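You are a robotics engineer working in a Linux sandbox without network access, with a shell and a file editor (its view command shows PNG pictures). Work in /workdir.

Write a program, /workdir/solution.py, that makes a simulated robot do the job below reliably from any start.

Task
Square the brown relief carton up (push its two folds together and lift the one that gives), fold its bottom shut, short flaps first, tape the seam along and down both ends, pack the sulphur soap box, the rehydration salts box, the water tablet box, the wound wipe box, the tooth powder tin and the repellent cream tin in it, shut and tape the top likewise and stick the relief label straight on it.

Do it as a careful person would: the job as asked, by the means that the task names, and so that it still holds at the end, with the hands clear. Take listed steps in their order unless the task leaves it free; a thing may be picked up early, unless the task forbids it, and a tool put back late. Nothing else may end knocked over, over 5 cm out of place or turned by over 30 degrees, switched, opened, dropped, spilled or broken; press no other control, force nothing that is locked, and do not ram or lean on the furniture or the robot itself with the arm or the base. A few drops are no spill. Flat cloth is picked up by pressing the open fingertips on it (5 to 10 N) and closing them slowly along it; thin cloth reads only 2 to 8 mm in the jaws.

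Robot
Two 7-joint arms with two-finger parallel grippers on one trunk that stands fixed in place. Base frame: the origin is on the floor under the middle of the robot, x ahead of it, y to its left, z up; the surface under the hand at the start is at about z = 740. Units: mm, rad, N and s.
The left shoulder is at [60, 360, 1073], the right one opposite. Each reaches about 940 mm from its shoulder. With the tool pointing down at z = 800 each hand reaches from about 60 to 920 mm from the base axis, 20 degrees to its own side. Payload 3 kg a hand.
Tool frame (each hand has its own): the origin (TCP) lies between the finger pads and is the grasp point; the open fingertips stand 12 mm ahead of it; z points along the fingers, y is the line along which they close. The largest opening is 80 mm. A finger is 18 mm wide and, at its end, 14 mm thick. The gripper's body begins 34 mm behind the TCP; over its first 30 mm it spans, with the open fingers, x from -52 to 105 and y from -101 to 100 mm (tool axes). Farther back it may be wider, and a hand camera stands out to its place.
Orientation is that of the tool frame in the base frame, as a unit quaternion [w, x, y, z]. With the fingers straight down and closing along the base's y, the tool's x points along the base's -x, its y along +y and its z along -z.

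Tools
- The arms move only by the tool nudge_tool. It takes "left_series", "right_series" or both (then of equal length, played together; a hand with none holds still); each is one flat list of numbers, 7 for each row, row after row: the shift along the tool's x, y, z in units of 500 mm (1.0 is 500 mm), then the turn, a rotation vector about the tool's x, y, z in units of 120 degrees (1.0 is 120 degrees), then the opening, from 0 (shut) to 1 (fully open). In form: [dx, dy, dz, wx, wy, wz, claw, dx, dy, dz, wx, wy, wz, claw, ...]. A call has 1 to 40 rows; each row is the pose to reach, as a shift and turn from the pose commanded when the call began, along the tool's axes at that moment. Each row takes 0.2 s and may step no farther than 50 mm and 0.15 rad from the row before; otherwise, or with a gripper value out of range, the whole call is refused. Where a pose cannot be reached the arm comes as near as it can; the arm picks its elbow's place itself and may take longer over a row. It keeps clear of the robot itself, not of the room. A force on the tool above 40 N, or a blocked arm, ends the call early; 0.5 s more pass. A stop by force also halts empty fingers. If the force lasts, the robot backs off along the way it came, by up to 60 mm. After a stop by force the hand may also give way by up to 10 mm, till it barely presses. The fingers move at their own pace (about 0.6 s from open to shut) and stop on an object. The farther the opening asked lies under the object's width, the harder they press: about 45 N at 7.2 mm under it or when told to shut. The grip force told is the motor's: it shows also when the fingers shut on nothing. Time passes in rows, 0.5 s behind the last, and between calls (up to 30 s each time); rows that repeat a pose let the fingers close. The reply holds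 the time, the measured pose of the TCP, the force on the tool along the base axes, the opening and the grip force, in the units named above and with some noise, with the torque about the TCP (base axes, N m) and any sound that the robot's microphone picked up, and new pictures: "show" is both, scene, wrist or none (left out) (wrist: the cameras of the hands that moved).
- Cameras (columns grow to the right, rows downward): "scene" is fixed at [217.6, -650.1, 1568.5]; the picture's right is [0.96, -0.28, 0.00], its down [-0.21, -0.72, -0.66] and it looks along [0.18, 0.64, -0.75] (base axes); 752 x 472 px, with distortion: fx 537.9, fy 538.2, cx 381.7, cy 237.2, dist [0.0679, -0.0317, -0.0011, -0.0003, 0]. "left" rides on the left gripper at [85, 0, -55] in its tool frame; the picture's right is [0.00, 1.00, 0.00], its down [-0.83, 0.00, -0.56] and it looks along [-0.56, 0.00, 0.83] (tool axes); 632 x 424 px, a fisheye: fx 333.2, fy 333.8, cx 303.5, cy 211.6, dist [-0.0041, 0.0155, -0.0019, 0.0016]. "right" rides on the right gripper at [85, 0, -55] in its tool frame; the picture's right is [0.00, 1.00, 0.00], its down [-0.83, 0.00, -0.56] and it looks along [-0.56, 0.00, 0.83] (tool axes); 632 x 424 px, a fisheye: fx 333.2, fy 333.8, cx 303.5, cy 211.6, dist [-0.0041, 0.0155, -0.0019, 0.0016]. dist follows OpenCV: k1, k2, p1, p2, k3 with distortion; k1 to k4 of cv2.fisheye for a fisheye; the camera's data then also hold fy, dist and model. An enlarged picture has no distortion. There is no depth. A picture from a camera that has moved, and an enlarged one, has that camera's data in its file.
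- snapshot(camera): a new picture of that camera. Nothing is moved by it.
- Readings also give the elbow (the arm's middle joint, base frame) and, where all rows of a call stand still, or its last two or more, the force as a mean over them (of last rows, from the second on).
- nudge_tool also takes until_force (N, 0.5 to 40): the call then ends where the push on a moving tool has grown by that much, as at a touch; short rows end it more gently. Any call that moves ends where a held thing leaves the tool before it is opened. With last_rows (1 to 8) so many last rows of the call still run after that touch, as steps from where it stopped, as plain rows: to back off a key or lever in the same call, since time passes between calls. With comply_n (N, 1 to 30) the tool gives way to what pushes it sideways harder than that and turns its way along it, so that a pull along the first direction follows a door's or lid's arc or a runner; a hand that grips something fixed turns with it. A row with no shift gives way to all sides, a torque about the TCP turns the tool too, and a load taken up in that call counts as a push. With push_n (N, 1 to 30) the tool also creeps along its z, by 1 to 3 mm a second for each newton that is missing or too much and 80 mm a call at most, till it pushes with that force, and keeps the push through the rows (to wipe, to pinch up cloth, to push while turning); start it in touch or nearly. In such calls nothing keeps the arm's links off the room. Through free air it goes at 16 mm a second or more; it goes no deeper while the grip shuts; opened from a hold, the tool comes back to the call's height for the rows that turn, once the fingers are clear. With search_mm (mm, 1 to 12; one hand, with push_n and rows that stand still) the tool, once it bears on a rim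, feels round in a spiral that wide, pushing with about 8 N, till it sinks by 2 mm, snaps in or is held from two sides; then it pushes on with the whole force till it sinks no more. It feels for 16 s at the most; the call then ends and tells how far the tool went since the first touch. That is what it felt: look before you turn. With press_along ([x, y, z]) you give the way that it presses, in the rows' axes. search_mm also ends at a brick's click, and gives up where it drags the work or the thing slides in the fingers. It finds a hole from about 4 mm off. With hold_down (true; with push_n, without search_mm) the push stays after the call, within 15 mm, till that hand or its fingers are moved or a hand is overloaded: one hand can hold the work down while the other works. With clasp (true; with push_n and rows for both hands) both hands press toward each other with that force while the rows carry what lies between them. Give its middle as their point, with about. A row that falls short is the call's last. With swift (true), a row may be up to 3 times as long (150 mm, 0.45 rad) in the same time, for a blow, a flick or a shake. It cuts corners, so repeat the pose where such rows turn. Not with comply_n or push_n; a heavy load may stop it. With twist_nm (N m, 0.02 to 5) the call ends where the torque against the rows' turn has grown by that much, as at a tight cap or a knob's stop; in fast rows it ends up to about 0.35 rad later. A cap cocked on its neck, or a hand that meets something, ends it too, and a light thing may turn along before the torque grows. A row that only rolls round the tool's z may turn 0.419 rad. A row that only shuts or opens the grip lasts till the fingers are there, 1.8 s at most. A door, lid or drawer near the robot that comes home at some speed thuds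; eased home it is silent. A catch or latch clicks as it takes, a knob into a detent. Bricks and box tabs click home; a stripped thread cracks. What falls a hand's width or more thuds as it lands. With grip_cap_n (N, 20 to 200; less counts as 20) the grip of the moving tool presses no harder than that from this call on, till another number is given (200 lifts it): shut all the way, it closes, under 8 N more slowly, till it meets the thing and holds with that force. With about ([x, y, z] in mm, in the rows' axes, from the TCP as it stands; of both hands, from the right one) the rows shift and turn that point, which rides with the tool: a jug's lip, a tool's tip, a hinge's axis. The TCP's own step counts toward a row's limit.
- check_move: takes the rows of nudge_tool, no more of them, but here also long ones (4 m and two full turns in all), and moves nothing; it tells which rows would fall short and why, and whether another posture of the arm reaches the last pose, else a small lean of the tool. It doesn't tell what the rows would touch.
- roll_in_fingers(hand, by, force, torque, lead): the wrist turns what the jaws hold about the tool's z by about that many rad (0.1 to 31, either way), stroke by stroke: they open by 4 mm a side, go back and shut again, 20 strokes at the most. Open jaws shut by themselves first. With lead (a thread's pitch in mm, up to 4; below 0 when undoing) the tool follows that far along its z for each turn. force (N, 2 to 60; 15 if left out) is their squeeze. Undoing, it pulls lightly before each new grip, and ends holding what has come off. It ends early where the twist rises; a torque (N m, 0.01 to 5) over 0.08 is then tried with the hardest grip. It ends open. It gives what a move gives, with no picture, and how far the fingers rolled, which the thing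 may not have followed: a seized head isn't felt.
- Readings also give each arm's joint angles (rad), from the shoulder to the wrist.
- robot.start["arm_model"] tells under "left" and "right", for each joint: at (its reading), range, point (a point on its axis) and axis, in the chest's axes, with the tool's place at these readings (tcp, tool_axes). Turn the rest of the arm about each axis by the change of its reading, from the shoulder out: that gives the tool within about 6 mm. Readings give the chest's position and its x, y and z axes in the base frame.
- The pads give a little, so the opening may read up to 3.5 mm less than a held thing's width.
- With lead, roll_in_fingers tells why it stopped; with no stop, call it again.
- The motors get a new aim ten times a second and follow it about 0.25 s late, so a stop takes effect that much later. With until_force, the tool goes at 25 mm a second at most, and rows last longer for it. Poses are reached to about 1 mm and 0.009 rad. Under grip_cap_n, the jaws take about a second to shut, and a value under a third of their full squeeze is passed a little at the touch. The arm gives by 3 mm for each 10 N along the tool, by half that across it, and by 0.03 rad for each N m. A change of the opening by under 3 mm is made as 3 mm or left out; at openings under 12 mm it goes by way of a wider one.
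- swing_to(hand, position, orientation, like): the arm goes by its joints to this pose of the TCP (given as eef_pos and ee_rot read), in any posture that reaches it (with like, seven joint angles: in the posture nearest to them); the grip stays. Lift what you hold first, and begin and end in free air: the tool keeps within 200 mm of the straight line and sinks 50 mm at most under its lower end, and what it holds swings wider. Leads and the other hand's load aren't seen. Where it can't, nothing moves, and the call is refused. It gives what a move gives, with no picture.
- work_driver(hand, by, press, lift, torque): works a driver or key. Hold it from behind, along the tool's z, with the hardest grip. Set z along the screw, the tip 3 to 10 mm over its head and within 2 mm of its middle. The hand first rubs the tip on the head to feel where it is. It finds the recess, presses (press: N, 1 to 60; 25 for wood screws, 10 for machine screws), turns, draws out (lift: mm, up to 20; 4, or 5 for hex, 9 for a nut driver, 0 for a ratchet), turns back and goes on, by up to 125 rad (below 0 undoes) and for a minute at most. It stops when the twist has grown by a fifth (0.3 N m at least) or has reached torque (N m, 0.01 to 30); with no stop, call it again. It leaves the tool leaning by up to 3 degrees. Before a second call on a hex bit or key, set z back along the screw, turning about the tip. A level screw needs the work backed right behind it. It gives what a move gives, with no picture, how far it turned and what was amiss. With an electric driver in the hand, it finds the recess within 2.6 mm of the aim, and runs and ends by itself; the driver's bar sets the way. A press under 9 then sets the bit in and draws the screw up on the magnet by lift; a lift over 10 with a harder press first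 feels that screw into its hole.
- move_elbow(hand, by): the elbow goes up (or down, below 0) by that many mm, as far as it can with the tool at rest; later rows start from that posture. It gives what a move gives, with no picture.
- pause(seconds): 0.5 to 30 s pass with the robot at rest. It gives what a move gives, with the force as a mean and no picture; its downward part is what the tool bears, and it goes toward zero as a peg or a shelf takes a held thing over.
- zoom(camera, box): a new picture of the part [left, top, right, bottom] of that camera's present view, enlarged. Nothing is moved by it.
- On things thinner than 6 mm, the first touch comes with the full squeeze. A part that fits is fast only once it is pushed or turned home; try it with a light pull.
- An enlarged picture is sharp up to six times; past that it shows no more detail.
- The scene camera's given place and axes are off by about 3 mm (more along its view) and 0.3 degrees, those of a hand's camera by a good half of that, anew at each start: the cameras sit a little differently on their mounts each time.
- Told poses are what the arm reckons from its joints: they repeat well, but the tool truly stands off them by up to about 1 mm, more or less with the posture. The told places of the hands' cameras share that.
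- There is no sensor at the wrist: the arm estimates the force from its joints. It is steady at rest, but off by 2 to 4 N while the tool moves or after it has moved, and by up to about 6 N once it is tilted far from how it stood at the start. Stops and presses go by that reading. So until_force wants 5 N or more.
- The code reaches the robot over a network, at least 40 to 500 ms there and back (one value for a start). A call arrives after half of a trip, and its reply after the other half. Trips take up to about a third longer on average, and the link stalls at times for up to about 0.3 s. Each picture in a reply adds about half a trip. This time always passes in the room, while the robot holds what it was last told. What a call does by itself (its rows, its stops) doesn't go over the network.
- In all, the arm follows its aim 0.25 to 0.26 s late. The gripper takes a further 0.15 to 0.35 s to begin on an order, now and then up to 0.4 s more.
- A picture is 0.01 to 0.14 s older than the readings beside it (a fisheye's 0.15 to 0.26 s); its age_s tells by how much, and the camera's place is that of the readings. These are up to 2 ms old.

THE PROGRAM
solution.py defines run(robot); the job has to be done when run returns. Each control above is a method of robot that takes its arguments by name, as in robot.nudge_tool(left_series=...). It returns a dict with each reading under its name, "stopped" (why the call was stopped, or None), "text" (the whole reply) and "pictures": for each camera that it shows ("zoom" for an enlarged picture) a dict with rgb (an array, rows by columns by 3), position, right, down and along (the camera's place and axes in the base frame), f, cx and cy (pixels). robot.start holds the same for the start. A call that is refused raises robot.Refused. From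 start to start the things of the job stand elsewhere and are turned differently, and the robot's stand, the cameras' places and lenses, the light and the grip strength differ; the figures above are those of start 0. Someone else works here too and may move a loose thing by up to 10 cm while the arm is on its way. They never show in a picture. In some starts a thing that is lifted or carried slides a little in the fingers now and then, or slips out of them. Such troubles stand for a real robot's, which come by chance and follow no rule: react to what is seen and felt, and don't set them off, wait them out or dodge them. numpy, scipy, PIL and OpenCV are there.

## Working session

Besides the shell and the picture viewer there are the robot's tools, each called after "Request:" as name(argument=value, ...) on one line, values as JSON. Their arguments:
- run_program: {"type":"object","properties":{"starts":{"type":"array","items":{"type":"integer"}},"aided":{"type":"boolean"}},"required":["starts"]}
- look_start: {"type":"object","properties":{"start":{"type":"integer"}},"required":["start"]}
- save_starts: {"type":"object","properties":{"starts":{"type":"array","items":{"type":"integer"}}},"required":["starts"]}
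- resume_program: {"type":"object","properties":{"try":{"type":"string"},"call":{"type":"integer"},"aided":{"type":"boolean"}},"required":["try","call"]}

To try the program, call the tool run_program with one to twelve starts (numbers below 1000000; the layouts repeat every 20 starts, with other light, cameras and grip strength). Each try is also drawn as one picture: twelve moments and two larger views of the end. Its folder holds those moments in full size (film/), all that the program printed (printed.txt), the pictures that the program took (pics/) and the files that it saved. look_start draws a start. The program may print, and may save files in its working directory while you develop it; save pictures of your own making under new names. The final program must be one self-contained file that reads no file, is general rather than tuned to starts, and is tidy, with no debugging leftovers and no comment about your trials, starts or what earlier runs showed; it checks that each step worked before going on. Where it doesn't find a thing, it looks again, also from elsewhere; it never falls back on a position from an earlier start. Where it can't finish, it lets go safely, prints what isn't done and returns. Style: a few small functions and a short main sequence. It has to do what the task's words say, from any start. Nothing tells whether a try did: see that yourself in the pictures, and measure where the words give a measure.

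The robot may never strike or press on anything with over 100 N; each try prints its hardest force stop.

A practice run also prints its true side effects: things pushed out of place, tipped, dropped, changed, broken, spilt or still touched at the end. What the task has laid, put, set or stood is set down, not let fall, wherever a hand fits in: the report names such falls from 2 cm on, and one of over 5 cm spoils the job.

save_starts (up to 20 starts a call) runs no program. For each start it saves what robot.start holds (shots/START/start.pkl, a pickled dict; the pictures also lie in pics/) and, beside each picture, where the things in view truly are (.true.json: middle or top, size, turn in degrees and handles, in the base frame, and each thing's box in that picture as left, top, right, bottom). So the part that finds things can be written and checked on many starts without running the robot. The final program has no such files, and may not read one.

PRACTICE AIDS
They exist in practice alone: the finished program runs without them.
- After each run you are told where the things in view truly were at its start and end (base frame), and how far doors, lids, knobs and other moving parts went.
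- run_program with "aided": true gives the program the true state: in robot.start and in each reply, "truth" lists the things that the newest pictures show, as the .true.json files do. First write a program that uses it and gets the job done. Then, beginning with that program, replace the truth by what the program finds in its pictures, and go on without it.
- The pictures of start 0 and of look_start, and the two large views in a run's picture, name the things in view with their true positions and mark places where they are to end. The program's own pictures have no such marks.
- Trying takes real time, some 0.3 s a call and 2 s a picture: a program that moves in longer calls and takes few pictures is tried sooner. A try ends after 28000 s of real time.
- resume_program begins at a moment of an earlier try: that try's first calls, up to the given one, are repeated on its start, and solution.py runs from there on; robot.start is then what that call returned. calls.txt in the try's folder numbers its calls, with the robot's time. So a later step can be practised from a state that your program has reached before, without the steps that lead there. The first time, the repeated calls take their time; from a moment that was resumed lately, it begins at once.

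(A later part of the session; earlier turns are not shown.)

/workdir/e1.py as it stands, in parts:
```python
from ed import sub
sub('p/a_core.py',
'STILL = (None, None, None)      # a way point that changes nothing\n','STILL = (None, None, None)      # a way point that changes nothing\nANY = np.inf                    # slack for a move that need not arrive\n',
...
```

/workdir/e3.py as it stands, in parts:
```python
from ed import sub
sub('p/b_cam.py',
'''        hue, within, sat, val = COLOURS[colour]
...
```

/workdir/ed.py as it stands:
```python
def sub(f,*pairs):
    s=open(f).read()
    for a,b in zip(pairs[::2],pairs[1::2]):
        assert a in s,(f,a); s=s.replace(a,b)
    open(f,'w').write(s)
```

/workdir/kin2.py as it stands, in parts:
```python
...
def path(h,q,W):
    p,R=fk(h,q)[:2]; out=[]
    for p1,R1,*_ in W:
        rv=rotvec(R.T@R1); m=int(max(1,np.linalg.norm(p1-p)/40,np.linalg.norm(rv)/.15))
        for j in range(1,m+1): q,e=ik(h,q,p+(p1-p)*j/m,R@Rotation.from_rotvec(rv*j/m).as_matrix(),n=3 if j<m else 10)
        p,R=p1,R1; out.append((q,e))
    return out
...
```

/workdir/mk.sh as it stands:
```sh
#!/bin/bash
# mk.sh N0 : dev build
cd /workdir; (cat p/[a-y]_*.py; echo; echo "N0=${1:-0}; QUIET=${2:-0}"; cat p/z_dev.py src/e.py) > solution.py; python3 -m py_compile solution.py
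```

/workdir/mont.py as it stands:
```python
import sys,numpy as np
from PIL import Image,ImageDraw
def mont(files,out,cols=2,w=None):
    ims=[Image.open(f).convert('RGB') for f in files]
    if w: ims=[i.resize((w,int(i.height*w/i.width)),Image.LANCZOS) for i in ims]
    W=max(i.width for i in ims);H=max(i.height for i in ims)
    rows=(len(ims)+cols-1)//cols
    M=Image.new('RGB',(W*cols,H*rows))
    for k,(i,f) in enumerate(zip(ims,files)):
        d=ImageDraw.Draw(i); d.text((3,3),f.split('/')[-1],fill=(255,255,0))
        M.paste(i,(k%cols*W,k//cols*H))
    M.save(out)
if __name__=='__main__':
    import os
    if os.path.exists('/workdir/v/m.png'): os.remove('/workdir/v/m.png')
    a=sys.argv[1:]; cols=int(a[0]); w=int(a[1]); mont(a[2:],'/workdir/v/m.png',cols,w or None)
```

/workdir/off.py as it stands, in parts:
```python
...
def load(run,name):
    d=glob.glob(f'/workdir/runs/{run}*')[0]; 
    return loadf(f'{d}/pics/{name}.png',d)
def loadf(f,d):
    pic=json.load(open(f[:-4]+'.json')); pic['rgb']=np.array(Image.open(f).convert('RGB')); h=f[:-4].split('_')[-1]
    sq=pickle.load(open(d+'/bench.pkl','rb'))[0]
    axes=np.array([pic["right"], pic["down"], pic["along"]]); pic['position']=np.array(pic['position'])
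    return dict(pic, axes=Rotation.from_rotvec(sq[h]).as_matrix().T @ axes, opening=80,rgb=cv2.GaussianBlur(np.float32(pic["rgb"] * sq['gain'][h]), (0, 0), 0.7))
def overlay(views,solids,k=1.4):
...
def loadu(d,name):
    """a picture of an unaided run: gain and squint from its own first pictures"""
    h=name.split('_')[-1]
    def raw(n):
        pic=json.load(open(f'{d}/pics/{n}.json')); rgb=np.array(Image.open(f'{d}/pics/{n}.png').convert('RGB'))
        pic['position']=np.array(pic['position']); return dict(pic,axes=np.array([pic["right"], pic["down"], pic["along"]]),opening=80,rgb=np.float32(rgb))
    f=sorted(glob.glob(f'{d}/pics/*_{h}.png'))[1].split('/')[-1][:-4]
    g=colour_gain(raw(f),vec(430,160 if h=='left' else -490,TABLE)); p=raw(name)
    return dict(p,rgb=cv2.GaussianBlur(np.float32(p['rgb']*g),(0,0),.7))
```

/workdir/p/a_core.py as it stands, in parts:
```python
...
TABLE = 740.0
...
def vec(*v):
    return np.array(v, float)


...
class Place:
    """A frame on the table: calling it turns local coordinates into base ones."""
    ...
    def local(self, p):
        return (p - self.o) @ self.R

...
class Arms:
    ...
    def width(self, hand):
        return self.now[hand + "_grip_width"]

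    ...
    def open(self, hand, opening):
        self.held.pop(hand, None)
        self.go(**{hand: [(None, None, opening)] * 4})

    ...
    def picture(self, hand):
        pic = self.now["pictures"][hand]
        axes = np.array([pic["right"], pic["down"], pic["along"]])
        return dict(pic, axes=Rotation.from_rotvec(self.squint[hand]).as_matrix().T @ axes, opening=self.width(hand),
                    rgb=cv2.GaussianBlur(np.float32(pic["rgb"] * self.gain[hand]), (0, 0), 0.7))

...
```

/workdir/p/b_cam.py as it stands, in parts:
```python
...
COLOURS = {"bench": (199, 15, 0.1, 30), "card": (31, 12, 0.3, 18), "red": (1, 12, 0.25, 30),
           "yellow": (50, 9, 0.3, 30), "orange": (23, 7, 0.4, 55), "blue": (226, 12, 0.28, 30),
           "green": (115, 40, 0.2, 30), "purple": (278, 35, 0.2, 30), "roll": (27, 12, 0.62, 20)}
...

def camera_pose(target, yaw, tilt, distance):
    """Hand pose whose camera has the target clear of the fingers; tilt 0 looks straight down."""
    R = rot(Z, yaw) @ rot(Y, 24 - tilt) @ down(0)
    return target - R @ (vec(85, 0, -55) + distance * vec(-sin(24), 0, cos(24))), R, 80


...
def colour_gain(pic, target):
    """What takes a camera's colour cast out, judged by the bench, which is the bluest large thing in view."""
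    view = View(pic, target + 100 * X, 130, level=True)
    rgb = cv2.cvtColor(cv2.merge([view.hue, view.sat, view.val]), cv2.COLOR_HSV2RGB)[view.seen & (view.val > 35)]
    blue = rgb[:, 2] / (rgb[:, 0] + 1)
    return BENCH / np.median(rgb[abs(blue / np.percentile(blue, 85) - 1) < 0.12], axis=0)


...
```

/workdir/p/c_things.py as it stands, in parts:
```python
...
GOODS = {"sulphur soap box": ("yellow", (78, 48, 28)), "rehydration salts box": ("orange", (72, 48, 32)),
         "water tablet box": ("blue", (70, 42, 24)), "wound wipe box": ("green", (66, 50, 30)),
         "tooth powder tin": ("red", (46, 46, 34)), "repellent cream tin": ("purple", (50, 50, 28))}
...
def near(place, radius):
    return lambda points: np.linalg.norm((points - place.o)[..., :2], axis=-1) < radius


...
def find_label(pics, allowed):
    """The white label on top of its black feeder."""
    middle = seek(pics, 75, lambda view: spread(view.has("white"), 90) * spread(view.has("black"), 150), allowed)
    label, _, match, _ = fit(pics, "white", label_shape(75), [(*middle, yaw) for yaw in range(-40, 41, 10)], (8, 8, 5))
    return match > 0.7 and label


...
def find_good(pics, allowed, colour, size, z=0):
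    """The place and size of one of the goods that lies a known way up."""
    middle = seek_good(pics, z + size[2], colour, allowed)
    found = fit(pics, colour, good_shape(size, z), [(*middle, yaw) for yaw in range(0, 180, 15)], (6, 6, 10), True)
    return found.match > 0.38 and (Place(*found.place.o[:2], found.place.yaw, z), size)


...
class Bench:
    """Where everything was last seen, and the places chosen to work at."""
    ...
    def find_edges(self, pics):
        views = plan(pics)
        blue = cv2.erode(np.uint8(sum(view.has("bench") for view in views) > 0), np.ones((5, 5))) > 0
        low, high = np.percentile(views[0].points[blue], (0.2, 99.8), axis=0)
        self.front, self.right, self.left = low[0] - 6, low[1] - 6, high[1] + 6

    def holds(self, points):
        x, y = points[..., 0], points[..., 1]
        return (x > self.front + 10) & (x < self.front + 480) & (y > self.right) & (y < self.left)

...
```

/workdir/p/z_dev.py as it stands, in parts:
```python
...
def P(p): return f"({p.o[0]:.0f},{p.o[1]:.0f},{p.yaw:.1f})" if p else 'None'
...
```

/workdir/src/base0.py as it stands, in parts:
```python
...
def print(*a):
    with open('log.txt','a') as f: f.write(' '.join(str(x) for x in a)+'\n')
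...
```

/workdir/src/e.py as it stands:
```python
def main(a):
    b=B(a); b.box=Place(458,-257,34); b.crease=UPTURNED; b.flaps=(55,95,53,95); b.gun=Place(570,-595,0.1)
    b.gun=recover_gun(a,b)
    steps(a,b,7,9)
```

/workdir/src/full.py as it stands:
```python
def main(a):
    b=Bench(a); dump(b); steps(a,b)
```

```bash
cd /workdir; grep -E "^(25[6-9]|26[0-3]|27[6-9]|28[0-3])\[" runs/157_start41/log.txt | sed -E 's/ q\[[^]]*\]//g' | cut -c1-140; grep -E "^(25[9]|26[01])\b" runs/157_start41/calls.txt | cut -c1-300; grep -h -A7 "> drag_gun" runs/1[2-5]*/log.txt | grep -E "^[0-9]+\[" | sed -E 's/ q\[[^]]*\]//g' | cut -c1-60 | paste - - - - - - | head -20
```

```text
256[652] r[451,-639,1140] F[1,0,0] 
257[653]S r[570,-595,1011] F[1,0,0] 
258[655] r[571,-594,845] F[0,1,1] 
259[656] r[571,-594,814] F[2,1,1] 
260[658] r[571,-594,806] F[0,2,8] 
261[659] r[572,-596,806] F[1,1,2] in row 2 (right hand): the force on the tool passed its limit at 40 N (the readings are from after the sto
262[660] l[450,540,1100] F[0,1,0] 
263[664] r[571,-595,1090] F[0,1,0] 
276[692] r[450,-639,1139] F[1,0,1] 
277[693]S r[571,-595,1010] F[0,0,0] 
278[695] r[572,-596,847] F[0,0,1] 
279[696] r[571,-596,816] F[1,0,1] 
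280[699] r[571,-596,806] F[-1,0,8] 
281[701] r[571,-669,806] F[2,4,9] 
282[704] r[570,-670,1008] F[0,0,1] 
283[706]S r[510,-633,1051] F[1,0,0] 
259 656.2 s nudge_tool
260 658.4 s nudge_tool
261 659.4 s nudge_tool
199[532] r[484,-307,1144] F[-1,-1,-1] 	200[534]S r[525,-233,1045] F[1,-1,-1] 	201[537] r[526,-231,1045] F[1,-1,-2] 	202[538] r[525,-230,1015] F[1,-1,0] 	203[541] r[526,-230,988] F[1,0,-1] 	204[545] r[537,-360,939] F[5,2,8] 
205[546] r[536,-361,1009] F[0,0,-1] 	217[575] r[484,-307,1143] F[0,-1,-1] 	218[577]S r[530,-256,1036] F[0,-1,0] 	219[578] r[530,-257,1036] F[1,-2,0] 	220[580] r[530,-257,1005] F[0,0,0] 	221[582] r[530,-256,978] F[0,0,0] 
222[586] r[543,-385,939] F[4,2,12] 	223[588] r[540,-387,1006] F[1,0,-2] 	235[616] r[485,-307,1143] F[2,1,0] 	236[618]S r[532,-276,1022] F[0,0,0] 	237[619] r[532,-276,1022] F[-1,0,0] 	238[621] r[532,-275,992] F[0,-1,1] 
239[623] r[533,-276,963] F[0,0,-1] 	240[627] r[546,-404,944] F[3,5,15] 	241[629] r[542,-405,1006] F[2,0,-2] 	265[685] r[456,-407,1146] F[0,-2,-2] 	266[686]S r[500,-336,1039] F[2,1,0] 	267[688] r[500,-337,1038] F[1,0,0] 
268[690] r[500,-337,1009] F[1,0,2] 	269[692] r[500,-337,995] F[-1,-1,1] 	270[696] r[524,-465,940] F[4,1,7] 	271[698] r[522,-465,1008] F[0,0,0] 	187[502] r[548,-447,1138] F[1,0,0] 	188[505]S r[641,-356,1010] F[1,-2,0] 
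189[507] r[643,-356,850] F[1,-1,-1] 	190[508] r[642,-356,820] F[1,0,-1] 	191[511] r[643,-356,810] F[-4,0,9] 	192[515] r[621,-482,810] F[2,3,8] 	193[518] r[618,-483,1007] F[1,-2,-1] 	217[577] r[511,-554,1138] F[1,0,0] 
218[579]S r[620,-483,1010] F[0,0,-1] 	219[580] r[619,-483,849] F[2,0,-1] 	220[582] r[619,-483,818] F[1,-1,-2] 	221[584] r[618,-483,806] F[-3,-1,9] 	222[589] r[595,-610,806] F[2,4,8] 	223[591] r[594,-610,1008] F[1,-1,0] 
247[648] r[474,-656,1136] F[1,0,0] 	248[651]S r[599,-608,1010] F[0,0,-2] 	249[653] r[597,-608,849] F[0,-2,-2] 	250[654] r[597,-608,819] F[0,-2,0] 	251[657] r[598,-608,806] F[-1,-1,8] 	252[658] r[598,-610,806] F[-1,-2,1] in row 2 (right hand): t
187[503] r[349,-508,1150] F[0,-1,-2] 	188[504]S r[424,-469,1010] F[1,-1,0] 	189[506] r[424,-468,848] F[1,1,-1] 	190[508] r[424,-469,819] F[1,-1,-1] 	191[510] r[424,-469,806] F[-2,1,7] 	192[515] r[497,-601,806] F[0,1,7] 
193[517] r[494,-602,1009] F[2,-1,-1] 	413[1007] r[276,-697,1146] F[0,-1,-1] 	414[1009]S r[386,-782,1010] F[-2,0,0] 	415[1010] r[386,-781,845] F[-2,-1,0] 	416[1012] r[386,-781,815] F[-1,-1,0] 	417[1014] r[386,-781,810] F[-4,2,7] 
418[1019] r[491,-676,810] F[-3,-3,6] 	419[1020] r[491,-675,1008] F[-2,-2,-2] 	145[393] r[610,-572,1128] F[0,0,0] 	146[395]S r[737,-481,1010] F[0,1,0] 	147[397] r[736,-482,847] F[1,1,-1] 	148[398] r[737,-482,817] F[0,1,1] 
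149[400] r[737,-483,810] F[-2,1,8] 	150[405] r[630,-584,810] F[3,3,7] 	151[407] r[628,-585,1008] F[1,0,0] 	163[436] r[501,-640,1135] F[1,1,-1] 	164[438]S r[630,-580,1010] F[0,0,0] 	165[440] r[629,-580,848] F[0,2,1] 
166[441] r[630,-580,818] F[2,1,2] 	167[443] r[630,-581,811] F[2,0,9] 	168[448] r[526,-687,811] F[3,2,6] 	169[450] r[523,-686,1009] F[2,0,0] 	256[652] r[451,-639,1140] F[1,0,0] 	257[653]S r[570,-595,1011] F[1,0,0] 
258[655] r[571,-594,845] F[0,1,1] 	259[656] r[571,-594,814] F[2,1,1] 	260[658] r[571,-594,806] F[0,2,8] 	261[659] r[572,-596,806] F[1,1,2] in row 2 (right hand): the	276[692] r[450,-639,1139] F[1,0,1] 	277[693]S r[571,-595,1010] F[0,0,0] 
278[695] r[572,-596,847] F[0,0,1] 	279[696] r[571,-596,816] F[1,0,1] 	280[699] r[571,-596,806] F[-1,0,8] 	281[701] r[571,-669,806] F[2,4,9] 	282[704] r[570,-670,1008] F[0,0,1] 	
```

```bash
cd /workdir; ls runs/151_start213/pics | head -24 | tr '\n' ' '; cat > t_ov.py <<'EOF'
from off import *
ims=[]
for run in ('151_start213','151_start276'):
    fs=sorted(glob.glob(f'runs/{run}/pics/*_left.png'))
    print(pickle.load(open(f'runs/{run}/bench.pkl','rb'))[0]['gain'] if os.path.exists(f'runs/{run}/bench.pkl') else 'nobench', len(fs))
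    ims+=[fs[2],fs[3],fs[4]]
os.system('python3 mont.py 3 620 '+' '.join(ims))
EOF
python3 t_ov.py; grep -vE "^  +[0-9]+ TEXT" runs/151_start213/short.txt | head -20 | cut -c1-150;  grep -vE "^  +[0-9]+ TEXT" runs/151_start276/short.txt | head -20 | cut -c1-150
```

```text
000_left.json 000_left.png 000_right.json 000_right.png 000_scene.json 000_scene.png 004_left.json 004_left.png 004_right.json 004_right.png 008_left.json 008_left.png 008_right.json 008_right.png 011_left.json 011_left.png 011_right.json 011_right.png 016_left.json 016_left.png 021_left.json 021_left.png 026_left.json 026_left.png nobench 7
nobench 7
  cal left 0.981 [-1. 11.] [0.33 0.35 0.36]
  cal right 0.999 [0. 2.] [0.85 0.86 0.87]
  fit@8 carton (500,-119,9.7)  0.96 | C[499,-118,742] y-80 t0 I[460,-125,838] kw 178
  fit@8 gun (540,-510,-15.8)  0.95 | 
  fit@8 relief label (628,99,9.3)  0.97 | [628,98,815] y-81 t0
  fit@8 soap (725,308,31.6)  0.52 | [387,60,754] y-27 t0
  fit@8 salts (698,79,155.1)  0.00 | [722,308,756] y33 t0
  fit@12 salts (748,-58,148.3)  0.00 | [722,308,756] y33 t0
  fit@16 salts (685,48,123.6)  0.00 | [722,308,756] y33 t0
  fit@20 salts (707,78,-10.7)  0.00 | [722,308,756] y33 t0
TROUBLE 20 a thing was nowhere to be seen ['__init__:720', 'find_things:743', 'search:642']
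  cal left 0.993 [6. 2.] [0.36 0.38 0.4 ]
  cal right 0.998 [4. 1.] [0.76 0.77 0.79]
  fit@8 carton (645,-76,-5.0)  0.96 | I[604,-72,838]
  fit@8 gun (580,-497,2.1)  0.95 | 
  fit@8 relief label (666,117,0.0)  0.95 | [666,116,815] y-90 t0
  fit@8 soap (535,99,169.0)  0.81 | [534,99,754] y-11 t0
  fit@8 salts (736,85,161.3)  0.00 | [445,315,756] y152 t0
  fit@12 salts (809,-59,144.8)  0.00 | [445,315,756] y152 t0
  fit@16 salts (736,-0,120.3)  0.00 | [445,315,756] y152 t0
  fit@20 salts (743,106,-3.6)  0.00 | [445,315,756] y152 t0
TROUBLE 20 a thing was nowhere to be seen ['__init__:720', 'find_things:743', 'search:642']
```

View /workdir/v/m.png

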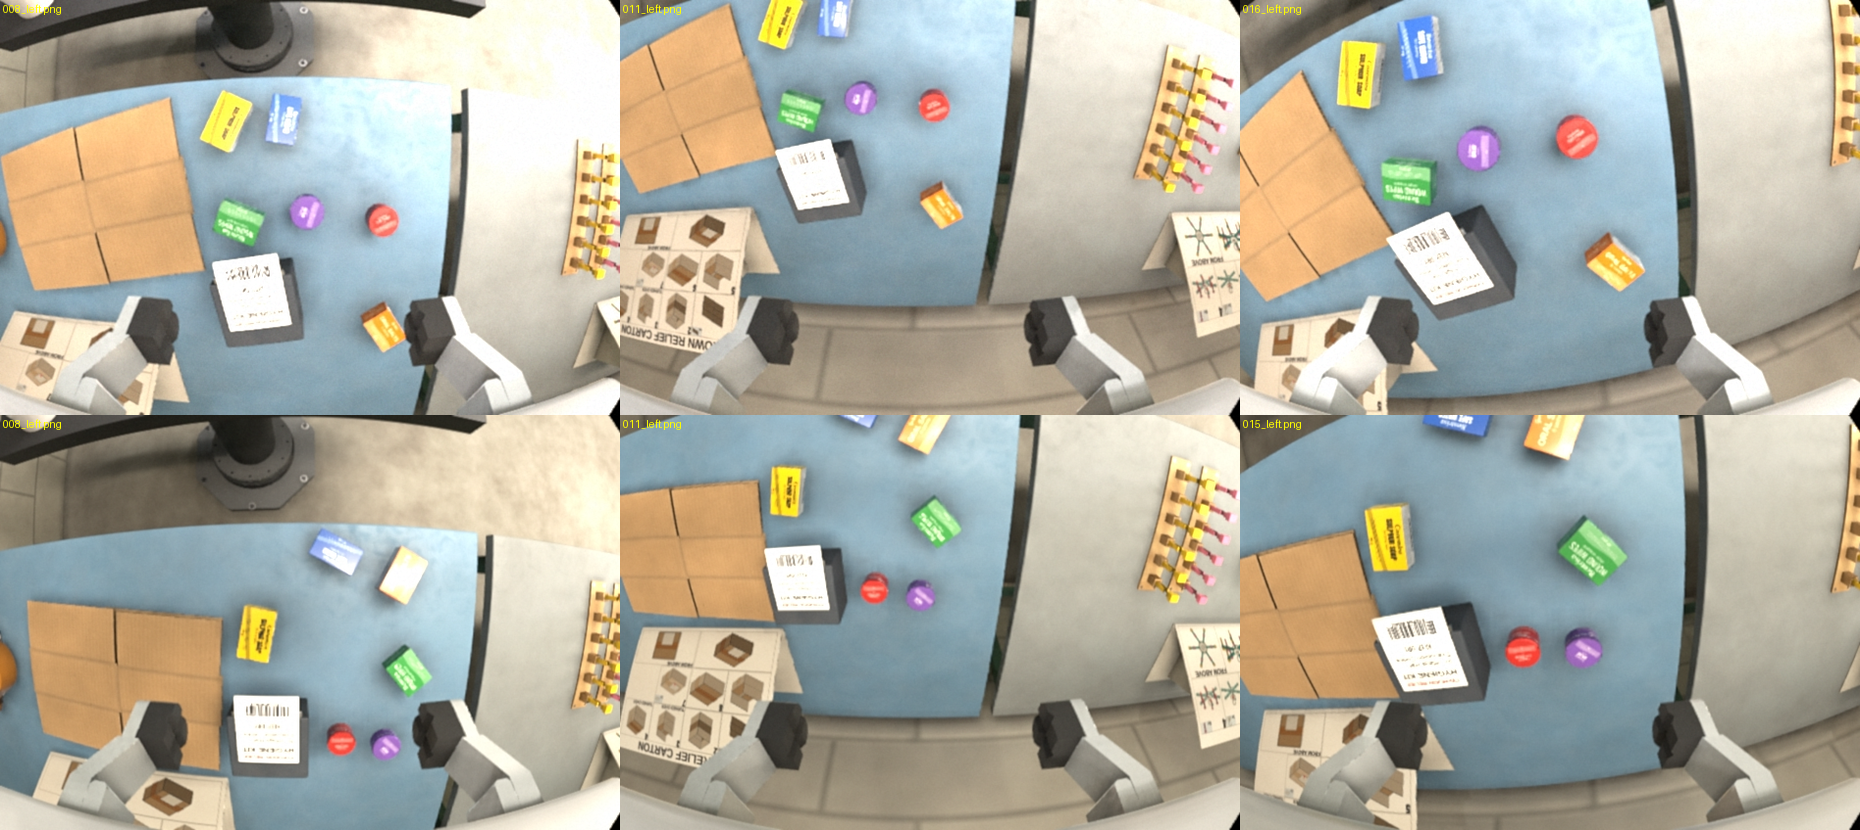

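```bash
cd /workdir; cat t_clip.py; ls shots | wc -l; ls shots/213 shots/213/pics; python3 -c "
import json;d=json.load(open('shots/213/pics/000_left.true.json'));print(type(d)); print(json.dumps(d)[:700])"
```

```text
exec(open('off.py').read())
for s,ns in ((213,('008','011')),(276,('008','011'))):
    d=f'runs/151_start{s}'
    tr={t['name']:t for t in json.load(open(f'shots/{s}/pics/000_scene.true.json')) } if 0 else None
    pos={213:{'salts':(722,308,32),'soap':(387,60,28),'card':(500,-119,12),'red':(534,289,34)},276:{'salts':(445,315,32),'soap':(534,99,28),'card':(644,-76,12),'red':(714,231,34)}}[s]
    for n in ('004',)+ns:
        p=loadu(d,n+'_left'); raw=dict(p,rgb=np.float32(Image.open(f'{d}/pics/{n}_left.png').convert('RGB')))
        for k,(x,y,z) in pos.items():
            pts=np.array([[(x+a,y+b,740+z) for a in range(-16,17,2)] for b in range(-16,17,2)],float)
            h,sa,v=sample(p,pts); rgb=cv2.cvtColor(cv2.merge(sample(raw,pts)),cv2.COLOR_HSV2RGB).reshape(-1,3)
            print(s,n,k,'hue',np.percentile(wrap(h),[10,50,90]).round(),'sat',np.percentile(sa,[10,50,90]).round(2),'val',np.median(v).round(),'rgb',np.median(rgb,0).round())
140
shots/213:
pics
start.pkl

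shots/213/pics:
000_left.json
000_left.png
000_left.true.json
000_right.json
000_right.png
000_right.true.json
000_scene.json
000_scene.png
000_scene.true.json
<class 'dict'>
{"time_s": 0.0, "things": [{"name": "brown relief carton", "centre": [499.0, -118.0, 742.0], "size": [220.0, 91.0, 4.0], "yaw": -80.0, "tilt": 0, "foot_top_z": [740.0, 743.0], "box": [31, -27, 96, 68]}, {"name": "sulphur soap box", "centre": [387.0, 60.0, 754.0], "size": [78.0, 48.0, 28.0], "yaw": -27.0, "tilt": 0, "foot_top_z": [740.0, 768.0], "box": [48, -128, 149, -13]}, {"name": "brown relief carton inside", "top": [460.0, -125.0, 838.0], "size": [208.0, 178.0], "yaw": -80.0}, {"name": "rehydration salts box", "centre": [722.0, 308.0, 756.0], "size": [72.0, 48.0, 32.0], "yaw": 33.0, "tilt": 0, "foot_top_z": [740.0, 772.0], "box": [298, 160, 361, 231]}, {"name": "water tablet box", "centr
```

```bash
cd /workdir; grep -h "cal left" runs/*/short.txt | sed -E 's/.*\[([^]]*)\]$/\1/' | awk '{print $1}' | sort -n | uniq | head -30 | tr '\n' ' '; echo; grep "cal left" runs/15*/short.txt runs/14*/short.txt | sed -E 's#runs/##; s#/short.txt##' | awk '{print $(NF-2),$1}' | sort | head -8; python3 t_clip.py | grep -E "salts|soap|card"; cat t_cams.py | head -30
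```

```text
0. 0.33 0.36 0.48 0.51 0.52 0.53 0.54 0.55 0.56 0.57 0.58 0.59 0.6 0.61 0.62 0.63 0.64 0.65 0.66 0.67 0.68 0.69 0.7 0.71 0.72 0.73 0.74 0.75 0.76 
0.38 151_start276:
0.64 151_start277:
0.65 143_start70:
0.68 151_start206:
0.85 151_start272:
[0.33 151_start213:
[0.54 151_start235:
[0.55 143_start41:
213 004 salts hue [0. 0. 0.] sat [0. 0. 0.] val 0.0 rgb [0. 0. 0.]
213 004 soap hue [57. 65. 66.] sat [0.52 0.64 0.68] val 89.0 rgb [254. 253.  89.]
213 004 card hue [34. 34. 35.] sat [0.43 0.43 0.44] val 82.0 rgb [247. 188. 128.]
213 008 salts hue [44. 50. 64.] sat [0.39 0.54 0.7 ] val 83.0 rgb [253. 213. 106.]
213 008 soap hue [53. 65. 66.] sat [0.49 0.57 0.65] val 88.0 rgb [254. 251.  95.]
213 008 card hue [35. 35. 36.] sat [0.43 0.43 0.43] val 79.0 rgb [239. 183. 124.]
213 011 salts hue [42. 47. 58.] sat [0.4  0.57 0.7 ] val 83.0 rgb [253. 205. 100.]
213 011 soap hue [52. 61. 65.] sat [0.66 0.73 0.79] val 83.0 rgb [253. 241.  57.]
213 011 card hue [34. 35. 35.] sat [0.43 0.43 0.44] val 76.0 rgb [229. 175. 119.]
276 004 salts hue [-158. -153.  108.] sat [0.06 0.09 0.1 ] val 102.0 rgb [255. 255. 254.]
276 004 soap hue [49. 55. 64.] sat [0.61 0.71 0.76] val 90.0 rgb [250. 224.  63.]
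276 004 card hue [34. 34. 34.] sat [0.44 0.44 0.45] val 79.0 rgb [216. 165. 109.]
276 008 salts hue [-159. -153.  116.] sat [0.05 0.09 0.09] val 102.0 rgb [255. 255. 254.]
276 008 soap hue [48. 49. 57.] sat [0.72 0.78 0.81] val 83.0 rgb [232. 191.  45.]
276 008 card hue [34. 34. 80.] sat [0.05 0.44 0.45] val 76.0 rgb [208. 160. 105.]
276 011 salts hue [ 52.  69. 103.] sat [0.07 0.28 0.42] val 96.0 rgb [255. 252. 173.]
276 011 soap hue [49. 51. 58.] sat [0.75 0.83 0.86] val 85.0 rgb [238. 197.  36.]
276 011 card hue [34. 34. 34.] sat [0.44 0.44 0.44] val 82.0 rgb [226. 173. 115.]
exec(open('off.py').read())
rows=[]
for s in list(range(200,320)):
    for h in SIDE:
        f=f'shots/{s}/pics/000_{h}.png'; rgb=np.array(Image.open(f).convert('RGB')).astype('f4')
        b=cv2.GaussianBlur(rgb,(0,0),1.5)[:250].reshape(-1,3); b=b[b.max(1)>30]
        blue=b[:,2]/(b[:,0]+1); m=np.median(b[abs(blue/np.percentile(blue,90)-1)<.1],0); g=BENCH/m
        grey=rgb.mean(2); noise=np.median(abs(grey-cv2.medianBlur(grey,3)))
        e=np.percentile(np.hypot(cv2.Sobel(grey,-1,1,0),cv2.Sobel(grey,-1,0,1)),99.7)/np.percentile(np.hypot(*[cv2.Sobel(cv2.GaussianBlur(grey,(0,0),3),-1,*d) for d in((1,0),(0,1))]),99.7)
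        rows.append((s,h[0],g[1],g[0]/g[1],g[2]/g[1],np.std(grey-cv2.GaussianBlur(grey,(0,0),1)),noise*g[1],e,(rgb.max(2)>=254).mean()))
A=np.array([r[2:] for r in rows])
for i,n in enumerate('gain R B hp noise sharp clip'.split()):
    o=A[:,i].argsort()
    print(n,np.percentile(A[:,i],[5,50,95]).round(2),'low',[f'{rows[k][0]}{rows[k][1]}:{A[k,i]:.2f}' for k in o[:4]],'high',[f'{rows[k][0]}{rows[k][1]}:{A[k,i]:.2f}' for k in o[-4:]])
```

```bash
cd /workdir; cat > e6.py <<'EOF'
from ed import sub
sub('p/a_core.py','''        return dict(pic, axes=Rotation.from_rotvec(self.squint[hand]).as_matrix().T @ axes, opening=self.width(hand),
                    rgb=cv2.GaussianBlur(np.float32(pic["rgb"] * self.gain[hand]), (0, 0), 0.7))''','''        return dict(pic, axes=Rotation.from_rotvec(self.squint[hand]).as_matrix().T @ axes, opening=self.width(hand),
                    rgb=develop(pic["rgb"], self.gain[hand]))''')
sub('p/b_cam.py','"yellow": (50, 9, 0.3, 30)','"yellow": (54, 13, 0.3, 30)')
sub('p/b_cam.py','''def camera_pose(''','''def develop(raw, gain):
    """Takes the colour cast out; where the red is burnt out, glare would pass for grey and orange for yellow."""
    r, g, b = cv2.split(np.int16(raw))
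    glare, orange = (r > 249) & (b > 200), (r > 249) & (g < 245) & (abs(g - b - 100) < 30)
    rgb = np.float32(raw * gain)
    rgb[glare] = np.maximum(rgb[glare], 160)
    rgb[orange, 0] = rgb[orange] @ (0, 2.6, -1.6)
    return cv2.GaussianBlur(rgb, (0, 0), 0.7)


def camera_pose(''')
sub('off.py','''rgb=cv2.GaussianBlur(np.float32(pic["rgb"] * sq['gain'][h]), (0, 0), 0.7))''','''rgb=develop(pic["rgb"], sq['gain'][h]))''')
sub('off.py','''rgb=cv2.GaussianBlur(np.float32(p['rgb']*g),(0,0),.7))''','''rgb=develop(p['rgb'],g))''')
EOF
python3 e6.py; cat > t_ov.py <<'EOF'
from off import *
from multiprocessing import Pool
def one(job):
    d,k=job; s=int(d.split('start')[-1])
    tr=json.load(open(d+'/truth.json')) if os.path.exists(d+'/truth.json') else {t['name']:t for t in json.load(open(f'shots/{s}/pics/000_scene.true.json'))['things']}
    def raw(n):
        pic=json.load(open(f'{d}/pics/{n}.json')); rgb=np.array(Image.open(f'{d}/pics/{n}.png').convert('RGB'))
        pic['position']=np.array(pic['position']); return dict(pic,axes=np.array([pic["right"], pic["down"], pic["along"]]),opening=80,rgb=np.float32(rgb))
    g=colour_gain(raw('004_left'),vec(430,160,TABLE)); f=max(1,g[0]/k) if k else 1
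    fs=sorted(x.split('/')[-1][:-4] for x in glob.glob(d+'/pics/*_left.png'))[2:4]
    pics=[dict(p,rgb=develop(np.clip(p['rgb']*f,0,255).round(),g/f)) for p in map(raw,fs)]
    lab=Place(*tr['relief label']['centre'][:2],0); out=[]
    for name,look in GOODS.items():
        if name not in tr: continue
        c=np.array(tr[name]['centre'][:2]); C=np.array(tr['brown relief carton']['centre'][:2]); flat=Place(*C,tr['brown relief carton']['yaw']+90)
        r=find_good(pics,lambda p:(flat.local(p)[...,1]>115)&(p[...,1]<c[1]+330)&(p[...,1]<lab.o[1]+345)&(p[...,0]>lab.o[0]-400)&(p[...,0]<lab.o[0]+170)&~near(lab,70)(p),*look)
        e=np.linalg.norm(r[0].o[:2]-c) if r else None
        if e is None or e>14: out.append(f"{look[0]}:{'none' if e is None else int(e)}")
    l=find_label(pics,near(lab,200))
    if not l or np.linalg.norm(l.o[:2]-lab.o[:2])>14: out.append('label')
    return d[5:],k,out
ds=[d for d in sorted(glob.glob('runs/151_*')+glob.glob('runs/143_*'))]
with Pool(6) as P:
    for k in (0,0.42,0.34):
        R=P.map(one,[(d,k) for d in ds]); print(k,[(d,o) for d,_,o in R if o])
EOF
time python3 t_ov.py
```

```text
multiprocessing.pool.RemoteTraceback: 
"""
Traceback (most recent call last):
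  File "/workdir/t_ov.py", line 5, in one
    tr=json.load(open(d+'/truth.json')) if os.path.exists(d+'/truth.json') else {t['name']:t for t in json.load(open(f'shots/{s}/pics/000_scene.true.json'))['things']}
                                                                                                                ~~~~^^^^^^^^^^^^^^^^^^^^^^^^^^^^^^^^^^^^^^^
FileNotFoundError: [Errno 2] No such file or directory: 'shots/41/pics/000_scene.true.json'
"""

The above exception was the direct cause of the following exception:

Traceback (most recent call last):
  File "/workdir/t_ov.py", line 25, in <module>
    R=P.map(one,[(d,k) for d in ds]); print(k,[(d,o) for d,_,o in R if o])
FileNotFoundError: [Errno 2] No such file or directory: 'shots/41/pics/000_scene.true.json'

real	0m16.996s
user	0m26.333s
sys	0m3.511s
```

```bash
cd /workdir; sed -i "s#ds=\[d for d in sorted(glob.glob('runs/151_\*')+glob.glob('runs/143_\*'))\]#ds=[d for d in sorted(glob.glob('runs/151_*')+glob.glob('runs/143_*')) if d!='runs/143_start41']#" t_ov.py; time python3 t_ov.py
```

```text
0 [('151_start243', ['orange:none'])]
0.42 [('151_start272', ['blue:347'])]
Still running in the background as job /tmp/bash_jobs.1000/8bc950ce21a1 (pid 25279).
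```

```bash
cd /workdir; nproc; uptime; grep -E "cal|fit@(8|12|16) " runs/151_start243/short.txt | cut -c1-130; cat /tmp/bash_jobs.1000/8bc950ce21a1/stdout
```

```text
2
 16:55:00 up 16:57,  0 users,  load average: 0.03, 1.61, 1.50
  cal left 0.994 [3. 0.] [0.96 1.03 1.04]
  cal right 0.999 [3. 2.] [0.8  0.8  0.82]
  fit@8 carton (403,-85,-0.0)  0.97 | C[403,-85,742] y-90 t0 I[363,-85,838] kw 178
  fit@8 gun (429,-498,2.2)  0.97 | 
  fit@8 relief label (516,116,-0.1)  0.94 | [516,116,815] y-90 t0
  fit@8 soap (290,133,52.5)  0.93 | [290,134,754] y53 t0
  fit@8 salts (426,315,81.9)  0.23 | [424,316,756] y82 t0
  fit@12 salts (424,316,82.1)  0.60 | [424,316,756] y82 t0
  fit@12 water (286,250,59.6)  0.55 | [286,251,752] y-121 t0
  fit@12 wipe (397,193,33.7)  0.72 | [397,193,755] y33 t0
  fit@12 tooth (544,265,0.6)  0.94 | [543,265,757] y-21 t0
  fit@12 repellent (630,251,15.2)  0.90 | [629,251,754] y-128 t0
  fit@16 gun (429,-499,2.0)  0.97 | [427,-501,769] y2 t0
0 [('151_start243', ['orange:none'])]
0.42 [('151_start272', ['blue:347'])]
```

```bash
cd /workdir; kill -- -$(cat /tmp/bash_jobs.1000/8bc950ce21a1/pid); sed -i 's/with Pool(6) as P:/if 1:/; s/for k in (0,0.42,0.34):/for k in (0.34,):/; s/R=P.map(one,\[(d,k) for d in ds\])/R=[one((d,k)) for d in ds]/' t_ov.py; time timeout 400 python3 t_ov.py
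```

```text
0.34 [('143_start44', ['orange:255']), ('143_start45', ['yellow:157', 'orange:none', 'blue:206']), ('143_start49', ['yellow:115', 'orange:273']), ('143_start52', ['blue:325']), ('143_start56', ['orange:333', 'blue:327']), ('143_start57', ['orange:378']), ('143_start60', ['orange:338', 'blue:110']), ('143_start67', ['orange:240', 'blue:246']), ('143_start70', ['orange:461']), ('151_start241', ['orange:412']), ('151_start243', ['orange:358', 'blue:none']), ('151_start250', ['orange:437']), ('151_start272', ['orange:245', 'blue:325']), ('151_start277', ['orange:none', 'blue:243']), ('151_start41', ['orange:224', 'blue:none'])]
real	0m28.559s
user	0m25.714s
sys	0m2.739s
```

```bash
cd /workdir; python3 - <<'EOF'
s=open('t_ov.py').read()
s=s.replace("(p[...,1]<c[1]+330)&(p[...,1]<lab.o[1]+345)&(p[...,0]>lab.o[0]-400)&(p[...,0]<lab.o[0]+170)","bn.holds(p)")
s=s.replace("    lab=Place(","    bn=Bench.__new__(Bench); bn.find_edges([pics[0],(lambda p:dict(p,rgb=develop(p['rgb'],colour_gain(raw('004_right'),vec(430,-490,TABLE)))))(raw(fs[0].replace('left','right')))])\n    lab=Place(")
s=s.replace("""out.append(f"{look[0]}:{'none' if e is None else int(e)}")""","""out.append(f"{look[0]}:{'none' if e is None else int(e)}"+(':'+min(tr,key=lambda n:np.linalg.norm(np.array(tr[n].get('centre',[0,0])[:2])-r[0].o[:2]))[:9] if r else ''))""")
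s=s.replace("for k in (0.34,):","for k in (0.42,0.34):")
open('t_ov.py','w').write(s)
EOF
time timeout 400 python3 t_ov.py
```

```text
0.42 [('151_start272', ['blue:347:label fee'])]
0.34 [('143_start44', ['orange:255:brown rel']), ('143_start45', ['yellow:157:rehydrati', 'orange:none', 'blue:305:label fee']), ('143_start49', ['yellow:115:rehydrati', 'orange:273:brown rel']), ('143_start52', ['blue:325:label fee']), ('143_start56', ['orange:333:label fee', 'blue:327:label fee']), ('143_start57', ['orange:378:brown rel']), ('143_start60', ['orange:338:label fee', 'blue:110:relief la']), ('143_start67', ['orange:240:brown rel', 'blue:246:tooth pow']), ('143_start70', ['orange:461:brown rel']), ('151_start241', ['orange:412:brown rel']), ('151_start243', ['orange:358:brown rel', 'blue:none']), ('151_start250', ['orange:437:brown rel']), ('151_start272', ['orange:237:label fee', 'blue:325:label fee']), ('151_start277', ['orange:none', 'blue:243:label fee']), ('151_start41', ['orange:343:repellent', 'blue:none'])]
real	0m57.110s
user	0m52.556s
sys	0m6.410s
```

```bash
cd /workdir; sed -i 's/(abs(g - b - 100) < 30)/(abs(g - b - 105) < 27)/' p/b_cam.py; cp src/full.py src/e.py; ./mk.sh 0 0
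```

```text
(no output)
```

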